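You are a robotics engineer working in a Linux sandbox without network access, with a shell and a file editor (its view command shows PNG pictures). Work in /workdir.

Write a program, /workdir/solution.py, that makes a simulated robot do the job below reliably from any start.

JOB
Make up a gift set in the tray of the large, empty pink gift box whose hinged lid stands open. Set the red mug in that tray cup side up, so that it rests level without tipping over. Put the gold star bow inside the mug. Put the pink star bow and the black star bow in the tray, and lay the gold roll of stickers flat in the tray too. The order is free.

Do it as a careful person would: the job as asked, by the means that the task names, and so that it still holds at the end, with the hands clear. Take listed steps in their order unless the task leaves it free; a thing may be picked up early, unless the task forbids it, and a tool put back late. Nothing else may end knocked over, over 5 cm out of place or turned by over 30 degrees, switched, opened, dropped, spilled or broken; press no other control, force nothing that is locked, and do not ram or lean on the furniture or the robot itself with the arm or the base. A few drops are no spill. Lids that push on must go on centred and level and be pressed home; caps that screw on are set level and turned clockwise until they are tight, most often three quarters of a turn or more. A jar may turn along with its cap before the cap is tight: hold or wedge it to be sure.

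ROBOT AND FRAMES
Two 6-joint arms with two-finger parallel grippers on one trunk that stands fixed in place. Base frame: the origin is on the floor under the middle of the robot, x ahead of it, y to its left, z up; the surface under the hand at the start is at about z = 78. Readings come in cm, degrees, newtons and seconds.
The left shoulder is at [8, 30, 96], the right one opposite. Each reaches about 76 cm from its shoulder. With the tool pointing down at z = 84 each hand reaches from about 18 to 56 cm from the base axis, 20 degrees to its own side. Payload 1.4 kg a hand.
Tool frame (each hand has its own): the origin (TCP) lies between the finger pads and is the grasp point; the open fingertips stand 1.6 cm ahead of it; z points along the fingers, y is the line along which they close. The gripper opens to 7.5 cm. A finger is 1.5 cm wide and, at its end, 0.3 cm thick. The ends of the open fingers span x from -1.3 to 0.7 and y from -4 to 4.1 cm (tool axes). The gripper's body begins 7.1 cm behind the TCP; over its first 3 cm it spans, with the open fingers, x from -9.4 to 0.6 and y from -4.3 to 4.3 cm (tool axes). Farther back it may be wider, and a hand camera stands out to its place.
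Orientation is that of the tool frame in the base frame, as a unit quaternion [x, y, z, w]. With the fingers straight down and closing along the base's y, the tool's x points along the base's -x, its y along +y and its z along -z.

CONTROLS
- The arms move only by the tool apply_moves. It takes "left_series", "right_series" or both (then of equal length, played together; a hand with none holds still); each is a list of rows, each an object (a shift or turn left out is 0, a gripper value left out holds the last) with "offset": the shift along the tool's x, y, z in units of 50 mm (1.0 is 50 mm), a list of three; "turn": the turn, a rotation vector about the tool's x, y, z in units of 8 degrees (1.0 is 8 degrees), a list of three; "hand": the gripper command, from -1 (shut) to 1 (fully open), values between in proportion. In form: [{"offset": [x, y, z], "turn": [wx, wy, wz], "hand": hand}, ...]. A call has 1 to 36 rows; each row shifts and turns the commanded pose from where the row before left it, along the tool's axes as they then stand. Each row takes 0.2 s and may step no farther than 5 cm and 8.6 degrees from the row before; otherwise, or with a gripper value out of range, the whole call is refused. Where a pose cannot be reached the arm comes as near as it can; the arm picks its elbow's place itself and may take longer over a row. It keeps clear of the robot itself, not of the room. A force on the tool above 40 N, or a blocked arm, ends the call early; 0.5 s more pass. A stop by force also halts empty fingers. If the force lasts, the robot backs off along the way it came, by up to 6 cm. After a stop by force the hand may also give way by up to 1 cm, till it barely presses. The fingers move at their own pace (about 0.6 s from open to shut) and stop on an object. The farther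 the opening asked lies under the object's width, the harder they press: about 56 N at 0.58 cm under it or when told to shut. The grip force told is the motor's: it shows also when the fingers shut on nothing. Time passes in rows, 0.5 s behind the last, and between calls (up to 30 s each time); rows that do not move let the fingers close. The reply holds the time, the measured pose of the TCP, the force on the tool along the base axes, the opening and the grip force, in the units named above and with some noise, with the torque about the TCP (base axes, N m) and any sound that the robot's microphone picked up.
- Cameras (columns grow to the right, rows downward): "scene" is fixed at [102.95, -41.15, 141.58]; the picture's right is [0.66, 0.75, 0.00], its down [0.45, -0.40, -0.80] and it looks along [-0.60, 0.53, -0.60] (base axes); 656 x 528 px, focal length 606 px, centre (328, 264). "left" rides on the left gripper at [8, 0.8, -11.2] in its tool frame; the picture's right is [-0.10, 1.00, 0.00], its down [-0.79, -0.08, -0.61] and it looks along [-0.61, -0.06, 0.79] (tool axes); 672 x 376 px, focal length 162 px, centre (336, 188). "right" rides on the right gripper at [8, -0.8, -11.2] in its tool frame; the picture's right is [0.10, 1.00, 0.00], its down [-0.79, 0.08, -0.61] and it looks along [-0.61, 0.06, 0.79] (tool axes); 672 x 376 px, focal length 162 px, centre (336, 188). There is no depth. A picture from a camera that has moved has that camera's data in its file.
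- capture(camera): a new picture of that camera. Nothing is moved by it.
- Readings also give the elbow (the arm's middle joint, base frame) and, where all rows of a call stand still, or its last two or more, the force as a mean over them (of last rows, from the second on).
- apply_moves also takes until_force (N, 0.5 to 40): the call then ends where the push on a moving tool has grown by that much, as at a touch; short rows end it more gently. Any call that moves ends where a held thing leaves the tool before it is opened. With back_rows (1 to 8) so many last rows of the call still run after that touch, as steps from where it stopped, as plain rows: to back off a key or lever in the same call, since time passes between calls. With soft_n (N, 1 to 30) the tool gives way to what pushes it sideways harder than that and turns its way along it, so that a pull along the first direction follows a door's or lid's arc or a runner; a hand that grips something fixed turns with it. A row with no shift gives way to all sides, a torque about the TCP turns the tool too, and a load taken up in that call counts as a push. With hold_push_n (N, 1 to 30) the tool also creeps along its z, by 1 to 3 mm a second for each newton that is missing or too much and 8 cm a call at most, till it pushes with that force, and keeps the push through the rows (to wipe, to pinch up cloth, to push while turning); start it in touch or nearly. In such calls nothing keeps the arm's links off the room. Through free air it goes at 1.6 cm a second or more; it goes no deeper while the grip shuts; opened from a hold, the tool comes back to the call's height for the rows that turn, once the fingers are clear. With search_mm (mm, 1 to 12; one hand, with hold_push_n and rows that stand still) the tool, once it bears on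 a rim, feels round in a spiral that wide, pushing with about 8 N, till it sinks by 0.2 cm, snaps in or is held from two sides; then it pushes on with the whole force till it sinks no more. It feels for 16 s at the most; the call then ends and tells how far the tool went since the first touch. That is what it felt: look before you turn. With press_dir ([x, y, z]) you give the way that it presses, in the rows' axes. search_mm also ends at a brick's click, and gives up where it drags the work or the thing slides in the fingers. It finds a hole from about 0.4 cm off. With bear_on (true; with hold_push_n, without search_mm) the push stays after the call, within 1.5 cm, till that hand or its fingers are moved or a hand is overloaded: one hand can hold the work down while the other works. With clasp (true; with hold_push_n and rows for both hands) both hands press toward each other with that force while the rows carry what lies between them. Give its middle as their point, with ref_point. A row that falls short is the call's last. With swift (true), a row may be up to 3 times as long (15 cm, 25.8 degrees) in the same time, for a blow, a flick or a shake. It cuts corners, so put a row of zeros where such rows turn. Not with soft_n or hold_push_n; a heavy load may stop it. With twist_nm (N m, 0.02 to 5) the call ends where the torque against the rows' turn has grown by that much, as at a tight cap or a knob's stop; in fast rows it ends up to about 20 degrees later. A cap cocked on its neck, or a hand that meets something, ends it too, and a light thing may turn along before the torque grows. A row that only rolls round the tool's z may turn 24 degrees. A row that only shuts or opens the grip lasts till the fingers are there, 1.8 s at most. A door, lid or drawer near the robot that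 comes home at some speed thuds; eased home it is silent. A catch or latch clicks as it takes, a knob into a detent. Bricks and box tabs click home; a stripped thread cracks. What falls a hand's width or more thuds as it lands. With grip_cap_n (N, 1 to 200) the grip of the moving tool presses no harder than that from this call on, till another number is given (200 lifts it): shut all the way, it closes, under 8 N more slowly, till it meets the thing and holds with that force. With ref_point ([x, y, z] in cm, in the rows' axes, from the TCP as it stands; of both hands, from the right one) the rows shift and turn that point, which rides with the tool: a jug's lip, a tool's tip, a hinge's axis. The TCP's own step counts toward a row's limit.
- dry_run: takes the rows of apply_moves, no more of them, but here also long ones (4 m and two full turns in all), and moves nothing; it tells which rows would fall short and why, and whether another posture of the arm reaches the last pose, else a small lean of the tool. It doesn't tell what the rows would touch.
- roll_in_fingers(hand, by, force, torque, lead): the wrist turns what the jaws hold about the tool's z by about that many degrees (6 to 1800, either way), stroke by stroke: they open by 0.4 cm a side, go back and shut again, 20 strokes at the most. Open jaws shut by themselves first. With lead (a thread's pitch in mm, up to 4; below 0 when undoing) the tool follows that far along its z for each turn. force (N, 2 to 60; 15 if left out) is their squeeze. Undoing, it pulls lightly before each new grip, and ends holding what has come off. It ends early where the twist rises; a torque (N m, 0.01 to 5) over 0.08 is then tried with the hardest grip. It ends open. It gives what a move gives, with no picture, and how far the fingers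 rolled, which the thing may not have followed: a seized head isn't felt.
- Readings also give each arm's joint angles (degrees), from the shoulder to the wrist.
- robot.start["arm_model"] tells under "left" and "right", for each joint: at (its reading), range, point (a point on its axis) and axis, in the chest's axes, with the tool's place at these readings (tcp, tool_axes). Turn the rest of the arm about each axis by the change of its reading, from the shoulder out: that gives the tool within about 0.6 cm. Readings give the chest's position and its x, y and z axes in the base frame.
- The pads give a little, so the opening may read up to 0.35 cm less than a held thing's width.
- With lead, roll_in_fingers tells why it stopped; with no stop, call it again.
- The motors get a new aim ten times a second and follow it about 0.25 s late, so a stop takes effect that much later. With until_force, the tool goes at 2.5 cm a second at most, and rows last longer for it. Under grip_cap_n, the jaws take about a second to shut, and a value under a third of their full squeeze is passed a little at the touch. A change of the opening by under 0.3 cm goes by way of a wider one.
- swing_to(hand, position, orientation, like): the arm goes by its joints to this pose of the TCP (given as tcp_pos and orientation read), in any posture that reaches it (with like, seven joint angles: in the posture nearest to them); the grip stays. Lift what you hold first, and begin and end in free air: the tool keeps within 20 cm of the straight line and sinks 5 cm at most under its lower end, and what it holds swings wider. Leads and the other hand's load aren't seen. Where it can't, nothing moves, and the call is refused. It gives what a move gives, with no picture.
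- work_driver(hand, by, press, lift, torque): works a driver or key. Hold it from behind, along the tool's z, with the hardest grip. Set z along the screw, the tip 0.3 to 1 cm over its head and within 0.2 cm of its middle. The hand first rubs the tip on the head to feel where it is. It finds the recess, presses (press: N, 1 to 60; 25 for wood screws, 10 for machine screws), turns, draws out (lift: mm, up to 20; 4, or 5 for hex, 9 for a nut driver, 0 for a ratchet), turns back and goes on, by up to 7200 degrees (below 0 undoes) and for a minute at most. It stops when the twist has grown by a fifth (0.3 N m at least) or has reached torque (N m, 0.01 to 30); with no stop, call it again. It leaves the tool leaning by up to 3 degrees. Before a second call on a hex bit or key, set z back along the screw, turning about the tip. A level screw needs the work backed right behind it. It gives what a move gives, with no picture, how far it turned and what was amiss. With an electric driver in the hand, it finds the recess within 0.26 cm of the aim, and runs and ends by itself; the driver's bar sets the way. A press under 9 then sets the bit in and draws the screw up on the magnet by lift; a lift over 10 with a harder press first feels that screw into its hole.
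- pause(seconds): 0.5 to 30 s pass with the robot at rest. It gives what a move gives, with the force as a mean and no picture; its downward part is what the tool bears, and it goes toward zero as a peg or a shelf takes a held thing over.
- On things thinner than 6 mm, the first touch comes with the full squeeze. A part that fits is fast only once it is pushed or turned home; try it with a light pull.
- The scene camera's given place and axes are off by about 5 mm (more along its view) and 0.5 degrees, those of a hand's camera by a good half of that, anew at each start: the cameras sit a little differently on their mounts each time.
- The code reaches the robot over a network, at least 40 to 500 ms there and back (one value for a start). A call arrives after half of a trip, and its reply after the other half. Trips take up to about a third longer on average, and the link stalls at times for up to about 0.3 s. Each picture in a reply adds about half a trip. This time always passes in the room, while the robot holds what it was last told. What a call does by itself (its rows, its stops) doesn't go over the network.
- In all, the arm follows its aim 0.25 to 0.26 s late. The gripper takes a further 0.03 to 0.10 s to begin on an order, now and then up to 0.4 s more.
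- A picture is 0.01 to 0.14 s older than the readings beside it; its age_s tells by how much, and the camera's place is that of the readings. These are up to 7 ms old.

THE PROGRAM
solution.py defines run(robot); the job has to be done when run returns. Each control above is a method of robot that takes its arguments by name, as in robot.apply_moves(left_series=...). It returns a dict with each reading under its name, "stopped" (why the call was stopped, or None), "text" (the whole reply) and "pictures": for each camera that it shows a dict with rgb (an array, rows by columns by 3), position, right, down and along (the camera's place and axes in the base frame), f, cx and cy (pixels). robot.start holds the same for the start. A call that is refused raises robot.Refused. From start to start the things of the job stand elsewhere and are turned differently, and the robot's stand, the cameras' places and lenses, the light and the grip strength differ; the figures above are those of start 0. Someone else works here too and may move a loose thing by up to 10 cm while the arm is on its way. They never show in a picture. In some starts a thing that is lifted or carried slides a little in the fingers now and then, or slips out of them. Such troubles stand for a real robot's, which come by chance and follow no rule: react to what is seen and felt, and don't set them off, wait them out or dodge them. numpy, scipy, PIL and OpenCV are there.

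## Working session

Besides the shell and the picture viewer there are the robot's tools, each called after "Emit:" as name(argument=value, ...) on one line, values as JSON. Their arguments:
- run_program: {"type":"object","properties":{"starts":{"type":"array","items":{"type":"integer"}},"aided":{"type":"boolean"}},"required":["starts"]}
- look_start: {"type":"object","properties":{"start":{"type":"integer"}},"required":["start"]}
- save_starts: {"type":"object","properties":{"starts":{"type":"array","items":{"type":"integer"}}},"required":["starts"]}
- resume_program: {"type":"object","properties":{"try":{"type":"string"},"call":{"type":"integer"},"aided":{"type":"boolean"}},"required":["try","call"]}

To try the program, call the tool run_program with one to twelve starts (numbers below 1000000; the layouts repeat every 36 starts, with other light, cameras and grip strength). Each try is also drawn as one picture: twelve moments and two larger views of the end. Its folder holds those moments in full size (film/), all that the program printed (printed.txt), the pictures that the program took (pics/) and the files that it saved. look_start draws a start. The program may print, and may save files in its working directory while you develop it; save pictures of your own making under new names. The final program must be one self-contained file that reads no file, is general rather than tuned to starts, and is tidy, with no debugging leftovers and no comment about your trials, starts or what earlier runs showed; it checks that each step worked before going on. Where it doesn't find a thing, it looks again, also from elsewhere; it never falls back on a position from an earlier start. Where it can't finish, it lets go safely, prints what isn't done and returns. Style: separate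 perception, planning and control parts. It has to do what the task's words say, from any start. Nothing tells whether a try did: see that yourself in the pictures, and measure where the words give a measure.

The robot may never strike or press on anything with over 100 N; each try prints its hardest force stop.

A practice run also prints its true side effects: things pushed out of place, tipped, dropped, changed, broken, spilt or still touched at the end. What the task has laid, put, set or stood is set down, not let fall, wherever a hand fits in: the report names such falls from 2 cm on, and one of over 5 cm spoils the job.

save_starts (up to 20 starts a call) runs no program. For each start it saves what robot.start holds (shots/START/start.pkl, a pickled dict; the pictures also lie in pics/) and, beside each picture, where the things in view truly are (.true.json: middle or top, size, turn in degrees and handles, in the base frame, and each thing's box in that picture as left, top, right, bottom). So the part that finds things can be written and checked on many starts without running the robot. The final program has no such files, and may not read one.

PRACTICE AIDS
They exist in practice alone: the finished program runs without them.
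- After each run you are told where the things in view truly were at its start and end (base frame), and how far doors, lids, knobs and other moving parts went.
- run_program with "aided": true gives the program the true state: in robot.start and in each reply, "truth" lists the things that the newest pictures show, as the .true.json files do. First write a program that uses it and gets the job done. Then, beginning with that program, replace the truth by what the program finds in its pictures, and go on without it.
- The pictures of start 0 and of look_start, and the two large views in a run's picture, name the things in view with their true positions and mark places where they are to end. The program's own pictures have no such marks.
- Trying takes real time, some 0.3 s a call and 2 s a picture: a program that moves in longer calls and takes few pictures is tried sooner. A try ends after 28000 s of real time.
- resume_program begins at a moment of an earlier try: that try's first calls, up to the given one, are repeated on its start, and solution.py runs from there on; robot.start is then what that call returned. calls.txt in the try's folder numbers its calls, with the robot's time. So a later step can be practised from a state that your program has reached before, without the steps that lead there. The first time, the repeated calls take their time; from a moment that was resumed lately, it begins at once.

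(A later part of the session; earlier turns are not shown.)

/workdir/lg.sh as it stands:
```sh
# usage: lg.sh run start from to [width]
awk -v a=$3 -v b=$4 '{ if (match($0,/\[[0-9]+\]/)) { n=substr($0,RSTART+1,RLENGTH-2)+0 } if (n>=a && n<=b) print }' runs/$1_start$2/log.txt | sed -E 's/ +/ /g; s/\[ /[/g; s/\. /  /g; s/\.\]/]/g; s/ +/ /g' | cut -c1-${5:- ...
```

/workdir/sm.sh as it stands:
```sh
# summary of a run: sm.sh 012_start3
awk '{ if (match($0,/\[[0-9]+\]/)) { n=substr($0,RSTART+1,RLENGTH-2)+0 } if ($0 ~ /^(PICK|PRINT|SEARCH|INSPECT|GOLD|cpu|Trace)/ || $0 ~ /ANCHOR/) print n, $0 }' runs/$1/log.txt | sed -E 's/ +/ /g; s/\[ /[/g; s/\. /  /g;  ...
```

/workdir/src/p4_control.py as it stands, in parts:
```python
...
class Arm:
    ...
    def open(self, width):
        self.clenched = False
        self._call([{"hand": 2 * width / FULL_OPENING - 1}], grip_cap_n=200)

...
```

Emit:
run_program(starts=[54,59,60,61,62,63], aided=true)

```text
start 54: the program ran to its end; ended at 273 s after 172 calls; force stops 0; side effects: none; picture: runs/019_start54/film.png
truly, at the start (base frame, cm): mug middle [53.2, 22.7, 82.7], turned 118.0 degrees; pink large magnetic gift box tray top [67.0, -14.0, 78.2], turned -92.0 degrees; star bow middle [28.0, 27.6, 78.9], turned 4.0 degrees; star bow middle [47.3, 10.4, 78.9], turned -66.0 degrees; star bow middle [27.5, 17.8, 78.9], turned -111.0 degrees; seal sticker roll middle [32.2, -25.3, 79.5], turned 107.0 degrees; cord offcut middle [36.9, -32.0, 78.2]; black rag middle [37.4, -8.0, 78.2]; ribbon spool middle [58.0, 54.0, 79.4], turned -164.0 degrees; large magnetic gift box middle [67.0, -14.0, 81.5], turned -92.0 degrees; gold magnetic gift box ribbon tab middle [75.8, 20.0, 79.3], turned to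 0.0 degrees (shut -150.0, open 150.0); pink sliding gift box ribbon tab middle [78.4, 44.0, 80.3], turned to -0.0 degrees (shut -150.0, open 150.0); gold magnetic gift box lid middle [80.8, 20.0, 82.9], turned to -0.0 degrees (shut 0.0, open 125.0); sliding gift box middle [56.0, 70.0, 80.2], turned -180.0 degrees; magnetic gift box middle [82.0, 20.0, 80.5], turned -90.0 degrees
truly, at the end (base frame, cm): mug middle [61.8, -4.7, 83.0], turned 60.0 degrees; pink large magnetic gift box tray top [67.0, -14.0, 78.2], turned -92.0 degrees; star bow middle [60.7, -6.5, 79.9], turned -48.0 degrees; star bow middle [63.3, -14.4, 79.2], turned -99.0 degrees; star bow middle [61.7, -23.0, 79.2], turned -169.0 degrees; seal sticker roll middle [72.8, -22.9, 79.8], turned 144.0 degrees; cord offcut middle [36.9, -32.0, 78.2]; ribbon spool middle [58.0, 54.0, 79.4], turned -164.0 degrees; sliding gift box middle [56.0, 70.0, 80.2], turned -180.0 degrees; smoothing block middle [56.0, 87.0, 79.1], turned -100.0 degrees
truly, parts that move: gold magnetic gift box ribbon tab turns from -150 (shut) to 150 (open) degrees: 0 at the start, 0 to 0 on the way, 0 at the end; pink sliding gift box ribbon tab turns from -150 (shut) to 150 (open) degrees: -0 at the start, -0 to -0 on the way, -0 at the end; gold magnetic gift box lid turns from 0 (shut) to 125 (open) degrees: -0 at the start, -0 to -0 on the way, -0 at the end; pink sliding gift box drawer slides from 0 (shut) to 100 (open) mm: -0 at the start, -0 to -0 on the way, -0 at the end; pink large magnetic gift box lid turns from 0 (shut) to 125 (open) degrees: 125 at the start, 125 to 125 on the way, 125 at the end; pink large magnetic gift box ribbon tab turns from -150 (shut) to 150 (open) degrees: -124.6 at the start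, -124.6 to -124.6 on the way, -124.6 at the end; pink magnetic gift box ribbon tab turns from -150 (shut) to 150 (open) degrees: 0 at the start, 0 to 0 on the way, 0 at the end
Setback: the pink star bow is not where it was
The gift set is made up.

start 59: the program ran to its end; ended at 345 s after 212 calls; force stops 0; side effects: none; picture: runs/019_start59/film.png
truly, at the start (base frame, cm): mug middle [63.2, 19.7, 82.7], turned -159.0 degrees; pink large magnetic gift box tray top [67.0, -9.0, 78.2], turned -92.0 degrees; star bow middle [38.1, 42.5, 78.9], turned 169.0 degrees; star bow middle [35.5, 14.8, 78.9], turned -116.0 degrees; star bow middle [38.9, 33.9, 78.9], turned 23.0 degrees; seal sticker roll middle [26.9, -21.3, 79.5], turned 98.0 degrees; cord offcut middle [36.9, -27.0, 78.2]; black rag middle [37.4, -3.0, 78.2]; ribbon spool middle [58.0, 59.0, 79.4], turned -164.0 degrees; large magnetic gift box middle [67.0, -9.0, 81.5], turned -92.0 degrees; gold magnetic gift box ribbon tab middle [75.8, 25.0, 79.3], turned to 0.0 degrees (shut -150.0, open 150.0); gold magnetic gift box lid middle [80.8, 25.0, 82.9], turned to -0.0 degrees (shut 0.0, open 125.0); magnetic gift box middle [82.0, 25.0, 80.5], turned -90.0 degrees
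truly, at the end (base frame, cm): mug middle [62.6, 0.3, 83.0], turned -162.0 degrees; pink large magnetic gift box tray top [67.0, -9.0, 78.2], turned -92.0 degrees; star bow middle [63.2, -8.4, 79.2], turned -164.0 degrees; star bow middle [62.8, -16.7, 79.2], turned -71.0 degrees; seal sticker roll middle [71.3, -11.9, 79.8], turned 49.0 degrees; ribbon spool middle [58.0, 59.0, 79.4], turned -164.0 degrees; cord offcut middle [36.9, -27.0, 78.2]
truly, parts that move: gold magnetic gift box ribbon tab turns from -150 (shut) to 150 (open) degrees: 0 at the start, 0 to 0 on the way, 0 at the end; gold magnetic gift box lid turns from 0 (shut) to 125 (open) degrees: -0 at the start, -0 to -0 on the way, -0 at the end; pink magnetic gift box ribbon tab turns from -150 (shut) to 150 (open) degrees: 0 at the start, 0 to 0 on the way, 0 at the end; pink sliding gift box drawer slides from 0 (shut) to 100 (open) mm: -0 at the start, -0 to -0 on the way, -0 at the end; pink large magnetic gift box lid turns from 0 (shut) to 125 (open) degrees: 125 at the start, 125 to 125 on the way, 125 at the end; pink sliding gift box ribbon tab turns from -150 (shut) to 150 (open) degrees: -0 at the start, -0 to -0 on the way, -0 at the end; pink large magnetic gift box ribbon tab turns from -150 (shut) to 150 (open) degrees: -124.6 at the start, -124.6 to -124.6 on the way, -124.6 at the end
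Setback: the black star bow is not where it was
The gift set is made up.

start 60: the program ran to its end; ended at 245 s after 185 calls; force stops 0; side effects: none; picture: runs/019_start60/film.png
truly, at the start (base frame, cm): mug middle [56.2, 31.0, 82.7], turned 99.0 degrees; star bow middle [50.2, 43.7, 78.9], turned -98.0 degrees; star bow middle [42.3, 23.2, 78.9], turned -14.0 degrees; star bow middle [34.5, 16.1, 78.9], turned 15.0 degrees; seal sticker roll middle [54.1, -20.0, 79.5], turned 6.0 degrees; cord offcut middle [41.9, -27.0, 78.2]; black rag middle [42.4, -3.0, 78.2]; ribbon spool middle [63.0, 59.0, 79.4], turned -164.0 degrees; large magnetic gift box middle [72.0, -9.0, 81.5], turned -92.0 degrees
truly, at the end (base frame, cm): mug middle [68.0, 2.2, 83.0], turned 20.0 degrees; star bow middle [69.2, -7.0, 79.2], turned -68.0 degrees; star bow middle [64.7, -12.7, 79.2], turned -46.0 degrees; seal sticker roll middle [69.3, -18.9, 79.8], turned -15.0 degrees; cord offcut middle [41.9, -27.0, 78.2]; ribbon spool middle [63.0, 59.0, 79.4], turned -164.0 degrees
truly, parts that move: gold magnetic gift box ribbon tab turns from -150 (shut) to 150 (open) degrees: 0 at the start, 0 to 0 on the way, 0 at the end; gold magnetic gift box lid turns from 0 (shut) to 125 (open) degrees: -0 at the start, -0 to -0 on the way, -0 at the end; pink sliding gift box ribbon tab turns from -150 (shut) to 150 (open) degrees: -0 at the start, -0 to -0 on the way, -0 at the end; pink magnetic gift box ribbon tab turns from -150 (shut) to 150 (open) degrees: 0 at the start, 0 to 0 on the way, 0 at the end; pink magnetic gift box lid turns from 0 (shut) to 125 (open) degrees: -0 at the start, -0 to -0 on the way, -0 at the end; pink sliding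 gift box drawer slides from 0 (shut) to 100 (open) mm: -0 at the start, -0 to -0 on the way, -0 at the end; pink large magnetic gift box lid turns from 0 (shut) to 125 (open) degrees: 125 at the start, 125 to 125 on the way, 125 at the end; pink large magnetic gift box ribbon tab turns from -150 (shut) to 150 (open) degrees: -124.6 at the start, -124.6 to -124.6 on the way, -124.6 at the end
The gift set is made up.

start 61: the program ran to its end; ended at 316 s after 218 calls; force stops 0; side effects: none; picture: runs/019_start61/film.png
truly, at the start (base frame, cm): mug middle [57.6, 18.4, 82.7], turned 2.0 degrees; pink large magnetic gift box tray top [67.0, -14.0, 78.2], turned -92.0 degrees; star bow middle [32.4, 34.1, 78.9], turned 40.0 degrees; star bow middle [32.1, 11.8, 78.9], turned -4.0 degrees; star bow middle [23.0, 27.9, 79.0], turned 32.0 degrees; seal sticker roll middle [35.5, -24.1, 79.5], turned -53.0 degrees; cord offcut middle [36.9, -32.0, 78.2]; black rag middle [37.4, -8.0, 78.2]; ribbon spool middle [58.0, 54.0, 79.4], turned -164.0 degrees; large magnetic gift box middle [67.0, -14.0, 81.5], turned -92.0 degrees; gold magnetic gift box ribbon tab middle [75.8, 20.0, 79.3], turned to 0.0 degrees (shut -150.0, open 150.0); pink sliding gift box ribbon tab middle [78.4, 44.0, 80.3], turned to -0.0 degrees (shut -150.0, open 150.0); gold magnetic gift box lid middle [80.8, 20.0, 82.9], turned to -0.0 degrees (shut 0.0, open 125.0); sliding gift box middle [56.0, 70.0, 80.2], turned -180.0 degrees; magnetic gift box middle [82.0, 20.0, 80.5], turned -90.0 degrees
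truly, at the end (base frame, cm): mug middle [62.8, -3.6, 83.0], turned -10.0 degrees; pink large magnetic gift box tray top [67.0, -14.0, 78.2], turned -92.0 degrees; star bow middle [60.8, -22.9, 79.2], turned -55.0 degrees; star bow middle [71.9, -19.0, 79.2], turned 5.0 degrees; seal sticker roll middle [60.2, -13.7, 79.8], turned -64.0 degrees; cord offcut middle [36.9, -32.0, 78.2]; ribbon spool middle [58.0, 54.0, 79.4], turned -164.0 degrees; sliding gift box middle [56.0, 70.0, 80.2], turned -180.0 degrees; smoothing block middle [56.0, 87.0, 79.1], turned -100.0 degrees
truly, parts that move: gold magnetic gift box ribbon tab turns from -150 (shut) to 150 (open) degrees: 0 at the start, 0 to 0 on the way, 0 at the end; pink sliding gift box ribbon tab turns from -150 (shut) to 150 (open) degrees: -0 at the start, -0 to -0 on the way, -0 at the end; gold magnetic gift box lid turns from 0 (shut) to 125 (open) degrees: -0 at the start, -0 to -0 on the way, -0 at the end; pink sliding gift box drawer slides from 0 (shut) to 100 (open) mm: -0 at the start, -0 to -0 on the way, -0 at the end; pink large magnetic gift box lid turns from 0 (shut) to 125 (open) degrees: 125 at the start, 125 to 125 on the way, 125 at the end; pink magnetic gift box ribbon tab turns from -150 (shut) to 150 (open) degrees: 0 at the start, 0 to 0 on the way, 0 at the end; pink large magnetic gift box ribbon tab turns from -150 (shut) to 150 (open) degrees: -124.6 at the start, -124.6 to -124.6 on the way, -124.6 at the end
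Setback: the black star bow needs another grasp
Setback: the black star bow needs another grasp
The gift set is made up.

start 62: the program ran to its end; ended at 383 s after 236 calls; force stops 0; side effects: none; picture: runs/019_start62/film.png
truly, at the start (base frame, cm): mug middle [70.1, 29.9, 82.7], turned 13.0 degrees; pink large magnetic gift box tray top [72.0, -9.0, 78.2], turned -92.0 degrees; star bow middle [58.4, 31.6, 78.9], turned -25.0 degrees; star bow middle [35.6, 13.3, 78.9], turned 148.0 degrees; star bow middle [45.9, 32.4, 78.9], turned -9.0 degrees; seal sticker roll middle [46.9, -19.6, 79.5], turned 88.0 degrees; cord offcut middle [41.9, -27.0, 78.2]; black rag middle [42.4, -3.0, 78.2]; ribbon spool middle [63.0, 59.0, 79.4], turned -164.0 degrees; large magnetic gift box middle [72.0, -9.0, 81.5], turned -92.0 degrees; gold magnetic gift box ribbon tab middle [80.8, 25.0, 79.3], turned to 0.0 degrees (shut -150.0, open 150.0)
truly, at the end (base frame, cm): mug middle [67.6, 1.1, 83.0], turned -17.0 degrees; pink large magnetic gift box tray top [72.0, -9.0, 78.2], turned -92.0 degrees; star bow middle [65.5, 1.9, 79.9], turned -39.0 degrees; star bow middle [69.0, -19.9, 79.2], turned 83.0 degrees; star bow middle [64.1, -13.9, 79.2], turned -101.0 degrees; seal sticker roll middle [68.1, -7.8, 79.8], turned 91.0 degrees; ribbon spool middle [63.0, 59.0, 79.4], turned -164.0 degrees; cord offcut middle [41.9, -27.0, 78.2]; sliding gift box middle [61.0, 75.0, 80.2], turned -180.0 degrees
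truly, parts that move: gold magnetic gift box ribbon tab turns from -150 (shut) to 150 (open) degrees: 0 at the start, 0 to 0 on the way, 0 at the end; gold magnetic gift box lid turns from 0 (shut) to 125 (open) degrees: -0 at the start, -0 to -0 on the way, -0 at the end; pink sliding gift box ribbon tab turns from -150 (shut) to 150 (open) degrees: -0 at the start, -0 to -0 on the way, -0 at the end; pink sliding gift box drawer slides from 0 (shut) to 100 (open) mm: -0 at the start, -0 to -0 on the way, -0 at the end; pink large magnetic gift box lid turns from 0 (shut) to 125 (open) degrees: 125 at the start, 125 to 125 on the way, 125 at the end; pink large magnetic gift box ribbon tab turns from -150 (shut) to 150 (open) degrees: -124.6 at the start, -124.6 to -124.6 on the way, -124.6 at the end
The gift set is made up.

start 63: the program ran to its end; ended at 234 s after 170 calls; force stops 0; side effects: none; picture: runs/019_start63/film.png
truly, at the start (base frame, cm): mug middle [63.1, 16.8, 82.7], turned -9.0 degrees; pink large magnetic gift box tray top [72.0, -9.0, 78.2], turned -92.0 degrees; star bow middle [42.7, 32.9, 78.9], turned -54.0 degrees; star bow middle [50.2, 9.8, 78.9], turned 168.0 degrees; star bow middle [31.7, 31.6, 78.9], turned 38.0 degrees; seal sticker roll middle [47.4, -22.0, 79.5], turned -180.0 degrees; cord offcut middle [41.9, -27.0, 78.2]; black rag middle [42.4, -3.0, 78.2]; ribbon spool middle [63.0, 59.0, 79.4], turned -164.0 degrees; large magnetic gift box middle [72.0, -9.0, 81.5], turned -92.0 degrees; gold magnetic gift box ribbon tab middle [80.8, 25.0, 79.3], turned to 0.0 degrees (shut -150.0, open 150.0)
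truly, at the end (base frame, cm): mug middle [68.1, 1.2, 83.0], turned -16.0 degrees; pink large magnetic gift box tray top [72.0, -9.0, 78.2], turned -92.0 degrees; star bow middle [69.3, -19.7, 79.2], turned 114.0 degrees; star bow middle [64.6, -13.9, 79.2], turned -32.0 degrees; seal sticker roll middle [68.1, -7.6, 79.8], turned 170.0 degrees; cord offcut middle [41.9, -27.0, 78.2]; ribbon spool middle [63.0, 59.0, 79.4], turned -164.0 degrees; sliding gift box middle [61.0, 75.0, 80.2], turned -180.0 degrees
truly, parts that move: gold magnetic gift box ribbon tab turns from -150 (shut) to 150 (open) degrees: 0 at the start, 0 to 0 on the way, 0 at the end; gold magnetic gift box lid turns from 0 (shut) to 125 (open) degrees: -0 at the start, -0 to -0 on the way, -0 at the end; pink sliding gift box ribbon tab turns from -150 (shut) to 150 (open) degrees: -0 at the start, -0 to -0 on the way, -0 at the end; pink large magnetic gift box lid turns from 0 (shut) to 125 (open) degrees: 125 at the start, 125 to 125 on the way, 125 at the end; pink sliding gift box drawer slides from 0 (shut) to 100 (open) mm: -0 at the start, -0 to -0 on the way, -0 at the end; pink large magnetic gift box ribbon tab turns from -150 (shut) to 150 (open) degrees: -124.6 at the start, -124.6 to -124.6 on the way, -124.6 at the end
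The gift set is made up.
```

```bash
cd /workdir && for s in 54 59 60 61 62 63; do echo == $s; ./sm.sh 019_start$s | uniq -f1; done
```

```text
== 54
1 PICK gold star bow left [-10 10 0] rim 0 -> red mug [54.96 20.27 87.5 ] cost 0.6
32 GOLD True
35 PICK gold roll of stickers right [-32 45 0] rim 0 -> tray [74.35 -23.65 78.3 ] cost 2.2
64 PICK pink star bow right [43 30 0] rim 0 -> tray [63.49 -15.38 78.3 ] cost 0.4
70 PRINT Setback: the pink star bow is not where it was
72 PICK pink star bow right [50 35 0] rim 0 -> tray [63.49 -15.38 78.3 ] cost 0.3
104 PICK black star bow right [65 25 0] rim 0 -> tray [61.71 -23.87 78.3 ] cost 0.1
135 PICK red mug left [10 55 0] rim -1 -> tray [62.22 -6.72 78.3 ] cost 1.9
169 INSPECT [] set()
172 PRINT The gift set is made up.
172 cpu 56.194920716
== 59
1 PICK gold star bow left [41 30 -0] rim 0 -> red mug [64.14 20.2 87.5 ] cost 0.7
37 PICK gold roll of stickers right [83 45 0] rim 0 -> tray [70.18 -12.14 78.3 ] cost 3.7
69 PICK pink star bow right [57 30 0] rim 0 -> tray [62.15 -8.29 78.3 ] cost 0.7
99 PICK black star bow left [7 20 0] rim 0 -> table [33 12 78] cost 2.0
106 PRINT Setback: the black star bow is not where it was
108 PICK black star bow left [19 20 0] rim 0 -> table [33 12 78] cost 1.9
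140 PICK black star bow right [57 30 0] rim 0 -> tray [61.86 -16.84 78.3 ] cost 0.4
173 PICK red mug left [-10 55 0] rim 1 -> tray [63.86 0.28 78.3 ] cost 1.8
209 INSPECT [] set()
212 PRINT The gift set is made up.
212 cpu 61.53359965200001
== 60
0 SEARCH ['gold roll of stickers'] set()
24 PICK gold star bow left [18 20 0] rim 0 -> red mug [57.24 29.8 87.36] cost 0.1
57 GOLD True
60 PICK gold roll of stickers right [12 40 -0] rim 0 -> tray [69.68 -18.66 78.3 ] cost 2.1
90 PICK pink star bow right [55 45 0] rim 0 -> tray [69.43 -6.47 79.3 ] cost 4.0
118 PICK black star bow right [58 30 0] rim 0 -> tray [64.79 -12.01 79.3 ] cost 4.2
148 PICK red mug left [40 55 -0] rim -1 -> tray [66.7 2.26 78.3 ] cost 2.0
182 INSPECT [] set()
185 PRINT The gift set is made up.
185 cpu 50.315533989
== 61
1 PICK gold star bow left [7 20 0] rim 0 -> red mug [56.39 17.69 87.5 ] cost 0.3
31 GOLD True
34 PICK gold roll of stickers right [10 25 0] rim 0 -> tray [60.49 -14.72 78.3 ] cost 0.7
63 PICK pink star bow right [57 20 -0] rim 0 -> tray [60.89 -24.02 78.3 ] cost 0.1
98 PICK black star bow right [113 40 0] rim 0 -> tray [71.41 -20.2 79.3 ] cost 3.4
102 PRINT Setback: the black star bow needs another grasp
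103 PICK black star bow right [135 55 0] rim 0 -> tray [71.41 -20.2 79.3 ] cost 4.9
109 PRINT Setback: the black star bow needs another grasp
112 PICK black star bow left [-24 -15 0] rim 0 -> table [27 18 78] cost 5.4
142 PICK black star bow right [65 35 0] rim 0 -> tray [71.41 -20.2 79.3 ] cost 2.1
180 PICK red mug left [-11 55 0] rim -1 -> tray [61.67 -4 78.3 ] cost 1.6
215 INSPECT [] set()
218 PRINT The gift set is made up.
218 cpu 67.957432038
== 62
0 SEARCH ['red mug'] set()
24 PICK gold star bow left [-16 40 0] rim 0 -> red mug [69.26 31.08 87.5 ] cost 1.3
57 PICK gold roll of stickers right [17 40 0] rim 0 -> tray [68.11 -5.95 78.3 ] cost 1.7
95 PICK pink star bow right [57 30 0] rim 0 -> tray [68.28 -18.1 78.3 ] cost 1.2
125 PICK black star bow left [6 20 0] rim 0 -> table [36 15 78] cost 4.9
157 PICK black star bow right [55 30 0] rim 0 -> tray [64.14 -12.19 79.3 ] cost 3.4
194 PICK red mug left [-6 60 0] rim -1 -> tray [66.3 3.48 78.3 ] cost 2.7
233 INSPECT [] set()
236 PRINT The gift set is made up.
236 cpu 58.320218917999995
== 63
6 PICK gold star bow left [4 25 0] rim 0 -> red mug [60.66 17.52 87.5 ] cost 0.3
38 GOLD True
41 PICK gold roll of stickers right [11 40 0] rim 0 -> tray [67.95 -7.66 78.3 ] cost 1.8
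72 PICK pink star bow right [42 35 -0] rim 0 -> tray [68.38 -19.81 78.3 ] cost 1.1
100 PICK black star bow right [67 45 0] rim 0 -> tray [64.11 -13.98 79.3 ] cost 4.8
132 PICK red mug left [-12 55 0] rim -1 -> tray [65.95 1.73 78.3 ] cost 1.8
167 INSPECT [] set()
170 PRINT The gift set is made up.
170 cpu 48.058339779
```

View /workdir/runs/019_start61/film.png

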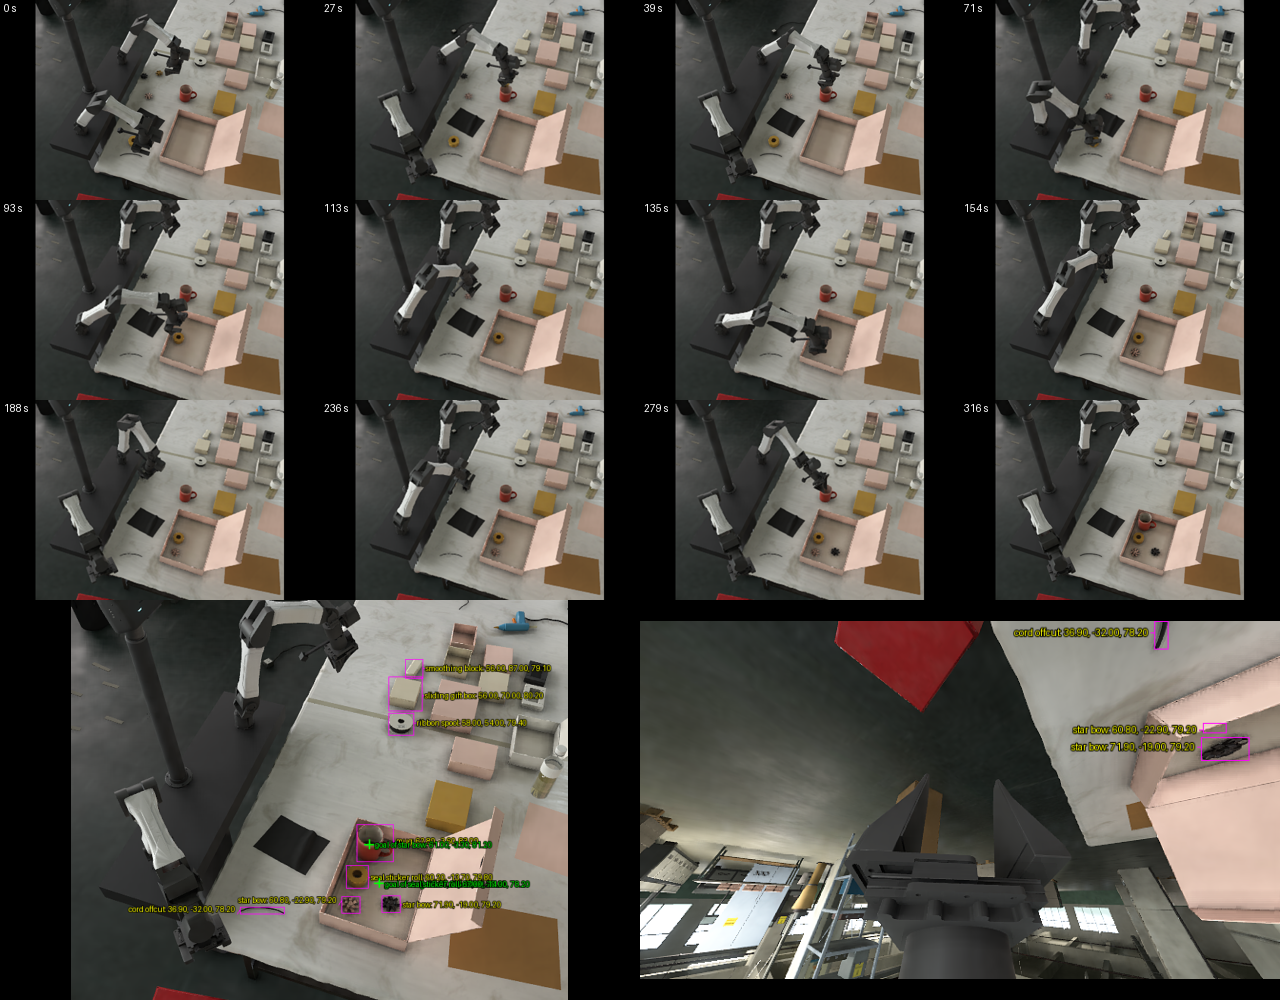

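```bash
cd /workdir && ./lg.sh 019 59 24 37 200; echo; ./lg.sh 019 59 173 212 200 | grep -v "^ \["; ls runs/019_start59/pics | head -80 | tr '\n' ' '
```

```text
 [24] t40.5 l rows 1 at [63.76 20.42 91.21] [-9 40 0] lag [-0.21 0.19 0.3 ] [0 -0.6 0.2 0.5 0.5 0.1] F [-11 1 -1] w 4.72 g 26.6 
 [25] t41.6 l rows 1 at [64.07 20.26 91.15] [-9 40 0] lag [-0.06 0.2 0.43] [0.1 -0.3 -0.4 0.7 0.4 0.1] F [-6 1 1] w 4.72 g 26.7 
 settled 1 err [-0.1 -0.03 -0.24] rot 0.4
 [26] t42.7 l rows 1 at [64.12 20.19 90.51] [-10 40 0] lag [0.05 0.13 0.8 ] [0.1 -0.5 -0.6 0.8 0.3 0.1] F [2 -0 2] w 4.72 g 26.3 
 [27] t43.7 l rows 1 at [63.96 20.22 89.43] [-10 40 0] lag [-0.03 0.16 0.72] [0 -0.7 -0.3 0.6 0.4 0.2] F [1 0 1] w 4.72 g 26.3 
 [28] t44.8 l rows 1 at [64.09 20.21 89.1 ] [-10 41 0] lag [0.1 0.15 0.91] [0.1 -0.8 -0.4 0.5 0.3 0 ] F [0 0 1] w 4.72 g 26.3 
 [29] t45.9 l rows 1 at [64.26 20.18 89.06] [-10 41 0] lag [0.35 0.13 1.06] [0.1 -0.7 -0.6 0.1 0.3 0.1] F [-0 0 3] w 4.72 g 27.2 
 [30] t47.0 l rows 1 at [64.32 20.12 89.06] [-10 41 0] lag [0.58 0.07 1.22] [0.1 -0.4 -1.4 0.2 0.4 0.2] F [2 -0 3] w 4.72 g 26.6 
 [31] t48.0 l rows 1 at [64.49 20.14 89.03] [-10 42 0] lag [0.96 0.02 1.35] [0.1 -0.4 -1.1 -1.1 0.3 0.1] F [6 -1 3] w 4.72 g 26.6 
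 lowered 6 err [-0.52 0.09 -0.12] rot 2.0
 [32] t49.3 l rows 1 at [64.1 20.19 88.51] [-10 41 0] lag [0.57 0.07 0.83] [0.1 -0.5 -0.1 -1.1 0.3 -0.1] F [1 -0 0] w 6.02 g 0.1 
 [33] t51.0 l rows 4 at [63.85 20.27 90.39] [-10 40 0] lag [-0.25 0.08 -0.92] [0 0.6 0.6 -0 0 -0 ] F [-4 1 -2] w 6.02 g 0.0 
 [34] t52.0 l rows 1 at [63.64 20.23 91.3 ] [-10 39 0] lag [-0.17 0.02 -0.83] [-0 0.2 1.2 -0.7 0 -0 ] F [-5 1 -2] w 6.02 g 0.2 
LOOK [35] left True twist [-0.8 -0.3 1.8] shift [-0.62 -0.01 0.03] | red mu[64.9 20.1] gold r[26.2 -21.6] black [38.7 33.8] pink s[35.2 14.8] h2
 truth mug[64.6 20.1 82.7]<tool [4.6 0.1 7.3]> star[64.4 20.1 81.1]tilt90 star[35 14.6 78.9] star[38.4 33.7 78.9] seal[26.5 -21.5 79.5]
LOOK [36] scene None | red mu[64.9 20.1] gold r[26.2 -21.6] black [38.7 33.8] pink s[35.2 14.8] h2
 truth mug[64.6 20.1 82.7] star[35 14.6 78.9] star[38.4 33.7 78.9] seal[26.5 -21.5 79.5]
LOOK_INTO_MUG [] set()
 [37] t65.9 l rows 14 at [31.32 55.38 97.36] [45 21 0] lag [-0.13 -0.07 0.36] [-0 -0.8 0.3 0 0.1 -0.2] F [-5 -5 -3] w 6.02 g 0.0 
PICK gold roll of stickers right [83 45 0] rim 0 -> tray [70.18 -12.14 78.3 ] cost 3.7

PICK red mug left [-10 55 0] rim 1 -> tray [63.86 0.28 78.3 ] cost 1.8
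LOOK [178] left True twist [-0.8 -0.4 1.7] shift [-0.52 -0.29 0.08] | red mu[65 19.8] gold r[71.7 -11.8] pink s[62.5 -8.8] black [62.1 -16.9] h2
 truth mug[64.6 20.1 82.7] star[62.7 -8.6 79.2] star[62.4 -16.9 79.2] seal[70.9 -12 79.8]
LOOK [180] left True twist [-0.9 -0.3 1.9] shift [-0.75 -0.31 -0.06] | red mu[64.7 19.7] gold r[71.7 -11.8] pink s[62.5 -8.8] black [62.1 -16.9] h2
 truth mug[64.6 20.1 82.7]<tool [6.5 -3.3 4.7]> star[62.7 -8.6 79.2] star[62.4 -16.9 79.2] seal[70.9 -12 79.8]
 settled 1 err [-0.06 -0.07 -0.13] rot 0.6
 lowered 4 err [-0.02 -0.14 0.02] rot 0.6
SET tray [63.86 0.28 78.3 ]
LOOK [190] left True twist [-0.4 -0.5 1.8] shift [-0.82 -0.35 -0.18] grip [7.1 -3.7 5.63] up [0.03 -0.01 1 ] | gold r[71.7 -11.8] pink s[62.5 -8.8] black [62.1 -16.9] h2
 truth mug[64 20.4 86.5]tilt2<tool [3.3 -3.2 2.6]> star[62.7 -8.6 79.2] star[62.4 -16.9 79.2] seal[70.9 -12 79.8]
LOOK [193] left True twist [-0.3 -0.5 1 ] shift [-0.58 -0.32 -0.03] grip [7.1 -3.7 5.63] up [0.01 -0.03 1 ] | gold r[71.7 -12.8] pink s[62.5 -8.8] black [62.4 -16.7] h2
 truth mug[63 1.1 93 ]tilt3<tool [3.7 -3.4 2.6]> star[62.7 -8.6 79.2] star[62.4 -16.9 79.2] seal[70.9 -12 79.8]
 settled 2 err [-0.11 0.02 -0.08] rot 1.4
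 lowered 7 err [-0.28 0.16 -0.16] rot 1.1
LOOK [208] left True twist [-0.4 -0.3 1.1] shift [-0.49 -0.31 0.05] | gold r[71.8 -12.9] pink s[62.5 -8.8] black [62.4 -16.6] red mu[64.2 0.6] h2
 truth mug[63.9 0.7 83 ] star[62.7 -8.6 79.2] star[62.4 -16.9 79.2] seal[70.9 -12 79.8]
LOOK [209] scene None | gold r[71.8 -12.9] pink s[62.5 -8.8] black [62.4 -16.6] red mu[64.2 0.6] h2
 truth mug[63.9 0.7 83 ] star[62.7 -8.6 79.2] star[62.4 -16.9 79.2] seal[70.9 -12 79.8]
INSPECT [] set()
LOOK_INTO_MUG [] set()
LOOK [212] scene None | gold r[71.8 -12.9] pink s[62.5 -8.8] black [62.4 -16.6] red mu[64.2 0.6] h2
 truth mug[63.9 0.7 83 ] star[62.7 -8.6 79.2] star[62.4 -16.9 79.2] seal[70.9 -12 79.8]
PRINT The gift set is made up.
cpu 61.53359965200001
000_left.json 000_left.png 000_right.json 000_right.png 000_scene.json 000_scene.png 008_left.json 008_left.png 010_left.json 010_left.png 025_left.json 025_left.png 028_left.json 028_left.png 043_left.json 043_left.png 044_scene.json 044_scene.png 052_right.json 052_right.png 055_right.json 055_right.png 071_right.json 071_right.png 084_right.json 084_right.png 085_scene.json 085_scene.png 090_right.json 090_right.png 092_right.json 092_right.png 107_right.json 107_right.png 118_right.json 118_right.png 119_scene.json 119_scene.png 126_left.json 126_left.png 128_left.json 128_left.png 131_scene.json 131_scene.png 135_left.json 135_left.png 138_left.json 138_left.png 156_left.json 156_left.png 164_left.json 164_left.png 166_scene.json 166_scene.png 173_right.json 173_right.png 175_right.json 175_right.png 193_right.json 193_right.png 201_right.json 201_right.png 202_scene.json 202_scene.png 208_left.json 208_left.png 210_left.json 210_left.png 221_left.json 221_left.png 225_left.json 225_left.png 241_left.json 241_left.png 242_scene.json 242_scene.png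 245_scene.json 245_scene.png 
```

```bash
cd /workdir && cat mont.py | head -30; python - <<'E'
from PIL import Image
ims=[Image.open(f'runs/019_start59/pics/{n}_left.png') for n in ('043','208','210','221','225','241')]
W=Image.new('RGB',(672*2,376*3))
for k,im in enumerate(ims): W.paste(im,((k%2)*672,(k//2)*376))
W.save('v/a.png')
E
```

```text
import sys, cv2, numpy as np
def mont(files, out, cols=3, scale=1.0, labels=None):
    ims=[]
    for i,f in enumerate(files):
        im=cv2.imread(f) if isinstance(f,str) else f.copy()
        if scale!=1: im=cv2.resize(im,None,fx=scale,fy=scale,interpolation=cv2.INTER_AREA if scale<1 else cv2.INTER_CUBIC)
        if labels: cv2.putText(im,str(labels[i]),(5,20),0,0.7,(0,255,0),2)
        ims.append(im)
    h=max(i.shape[0] for i in ims); w=max(i.shape[1] for i in ims)
    rows=(len(ims)+cols-1)//cols
    M=np.zeros((rows*h,cols*w,3),np.uint8)
    for k,im in enumerate(ims):
        r,c=divmod(k,cols); M[r*h:r*h+im.shape[0],c*w:c*w+im.shape[1]]=im
    cv2.imwrite(out,M)
```

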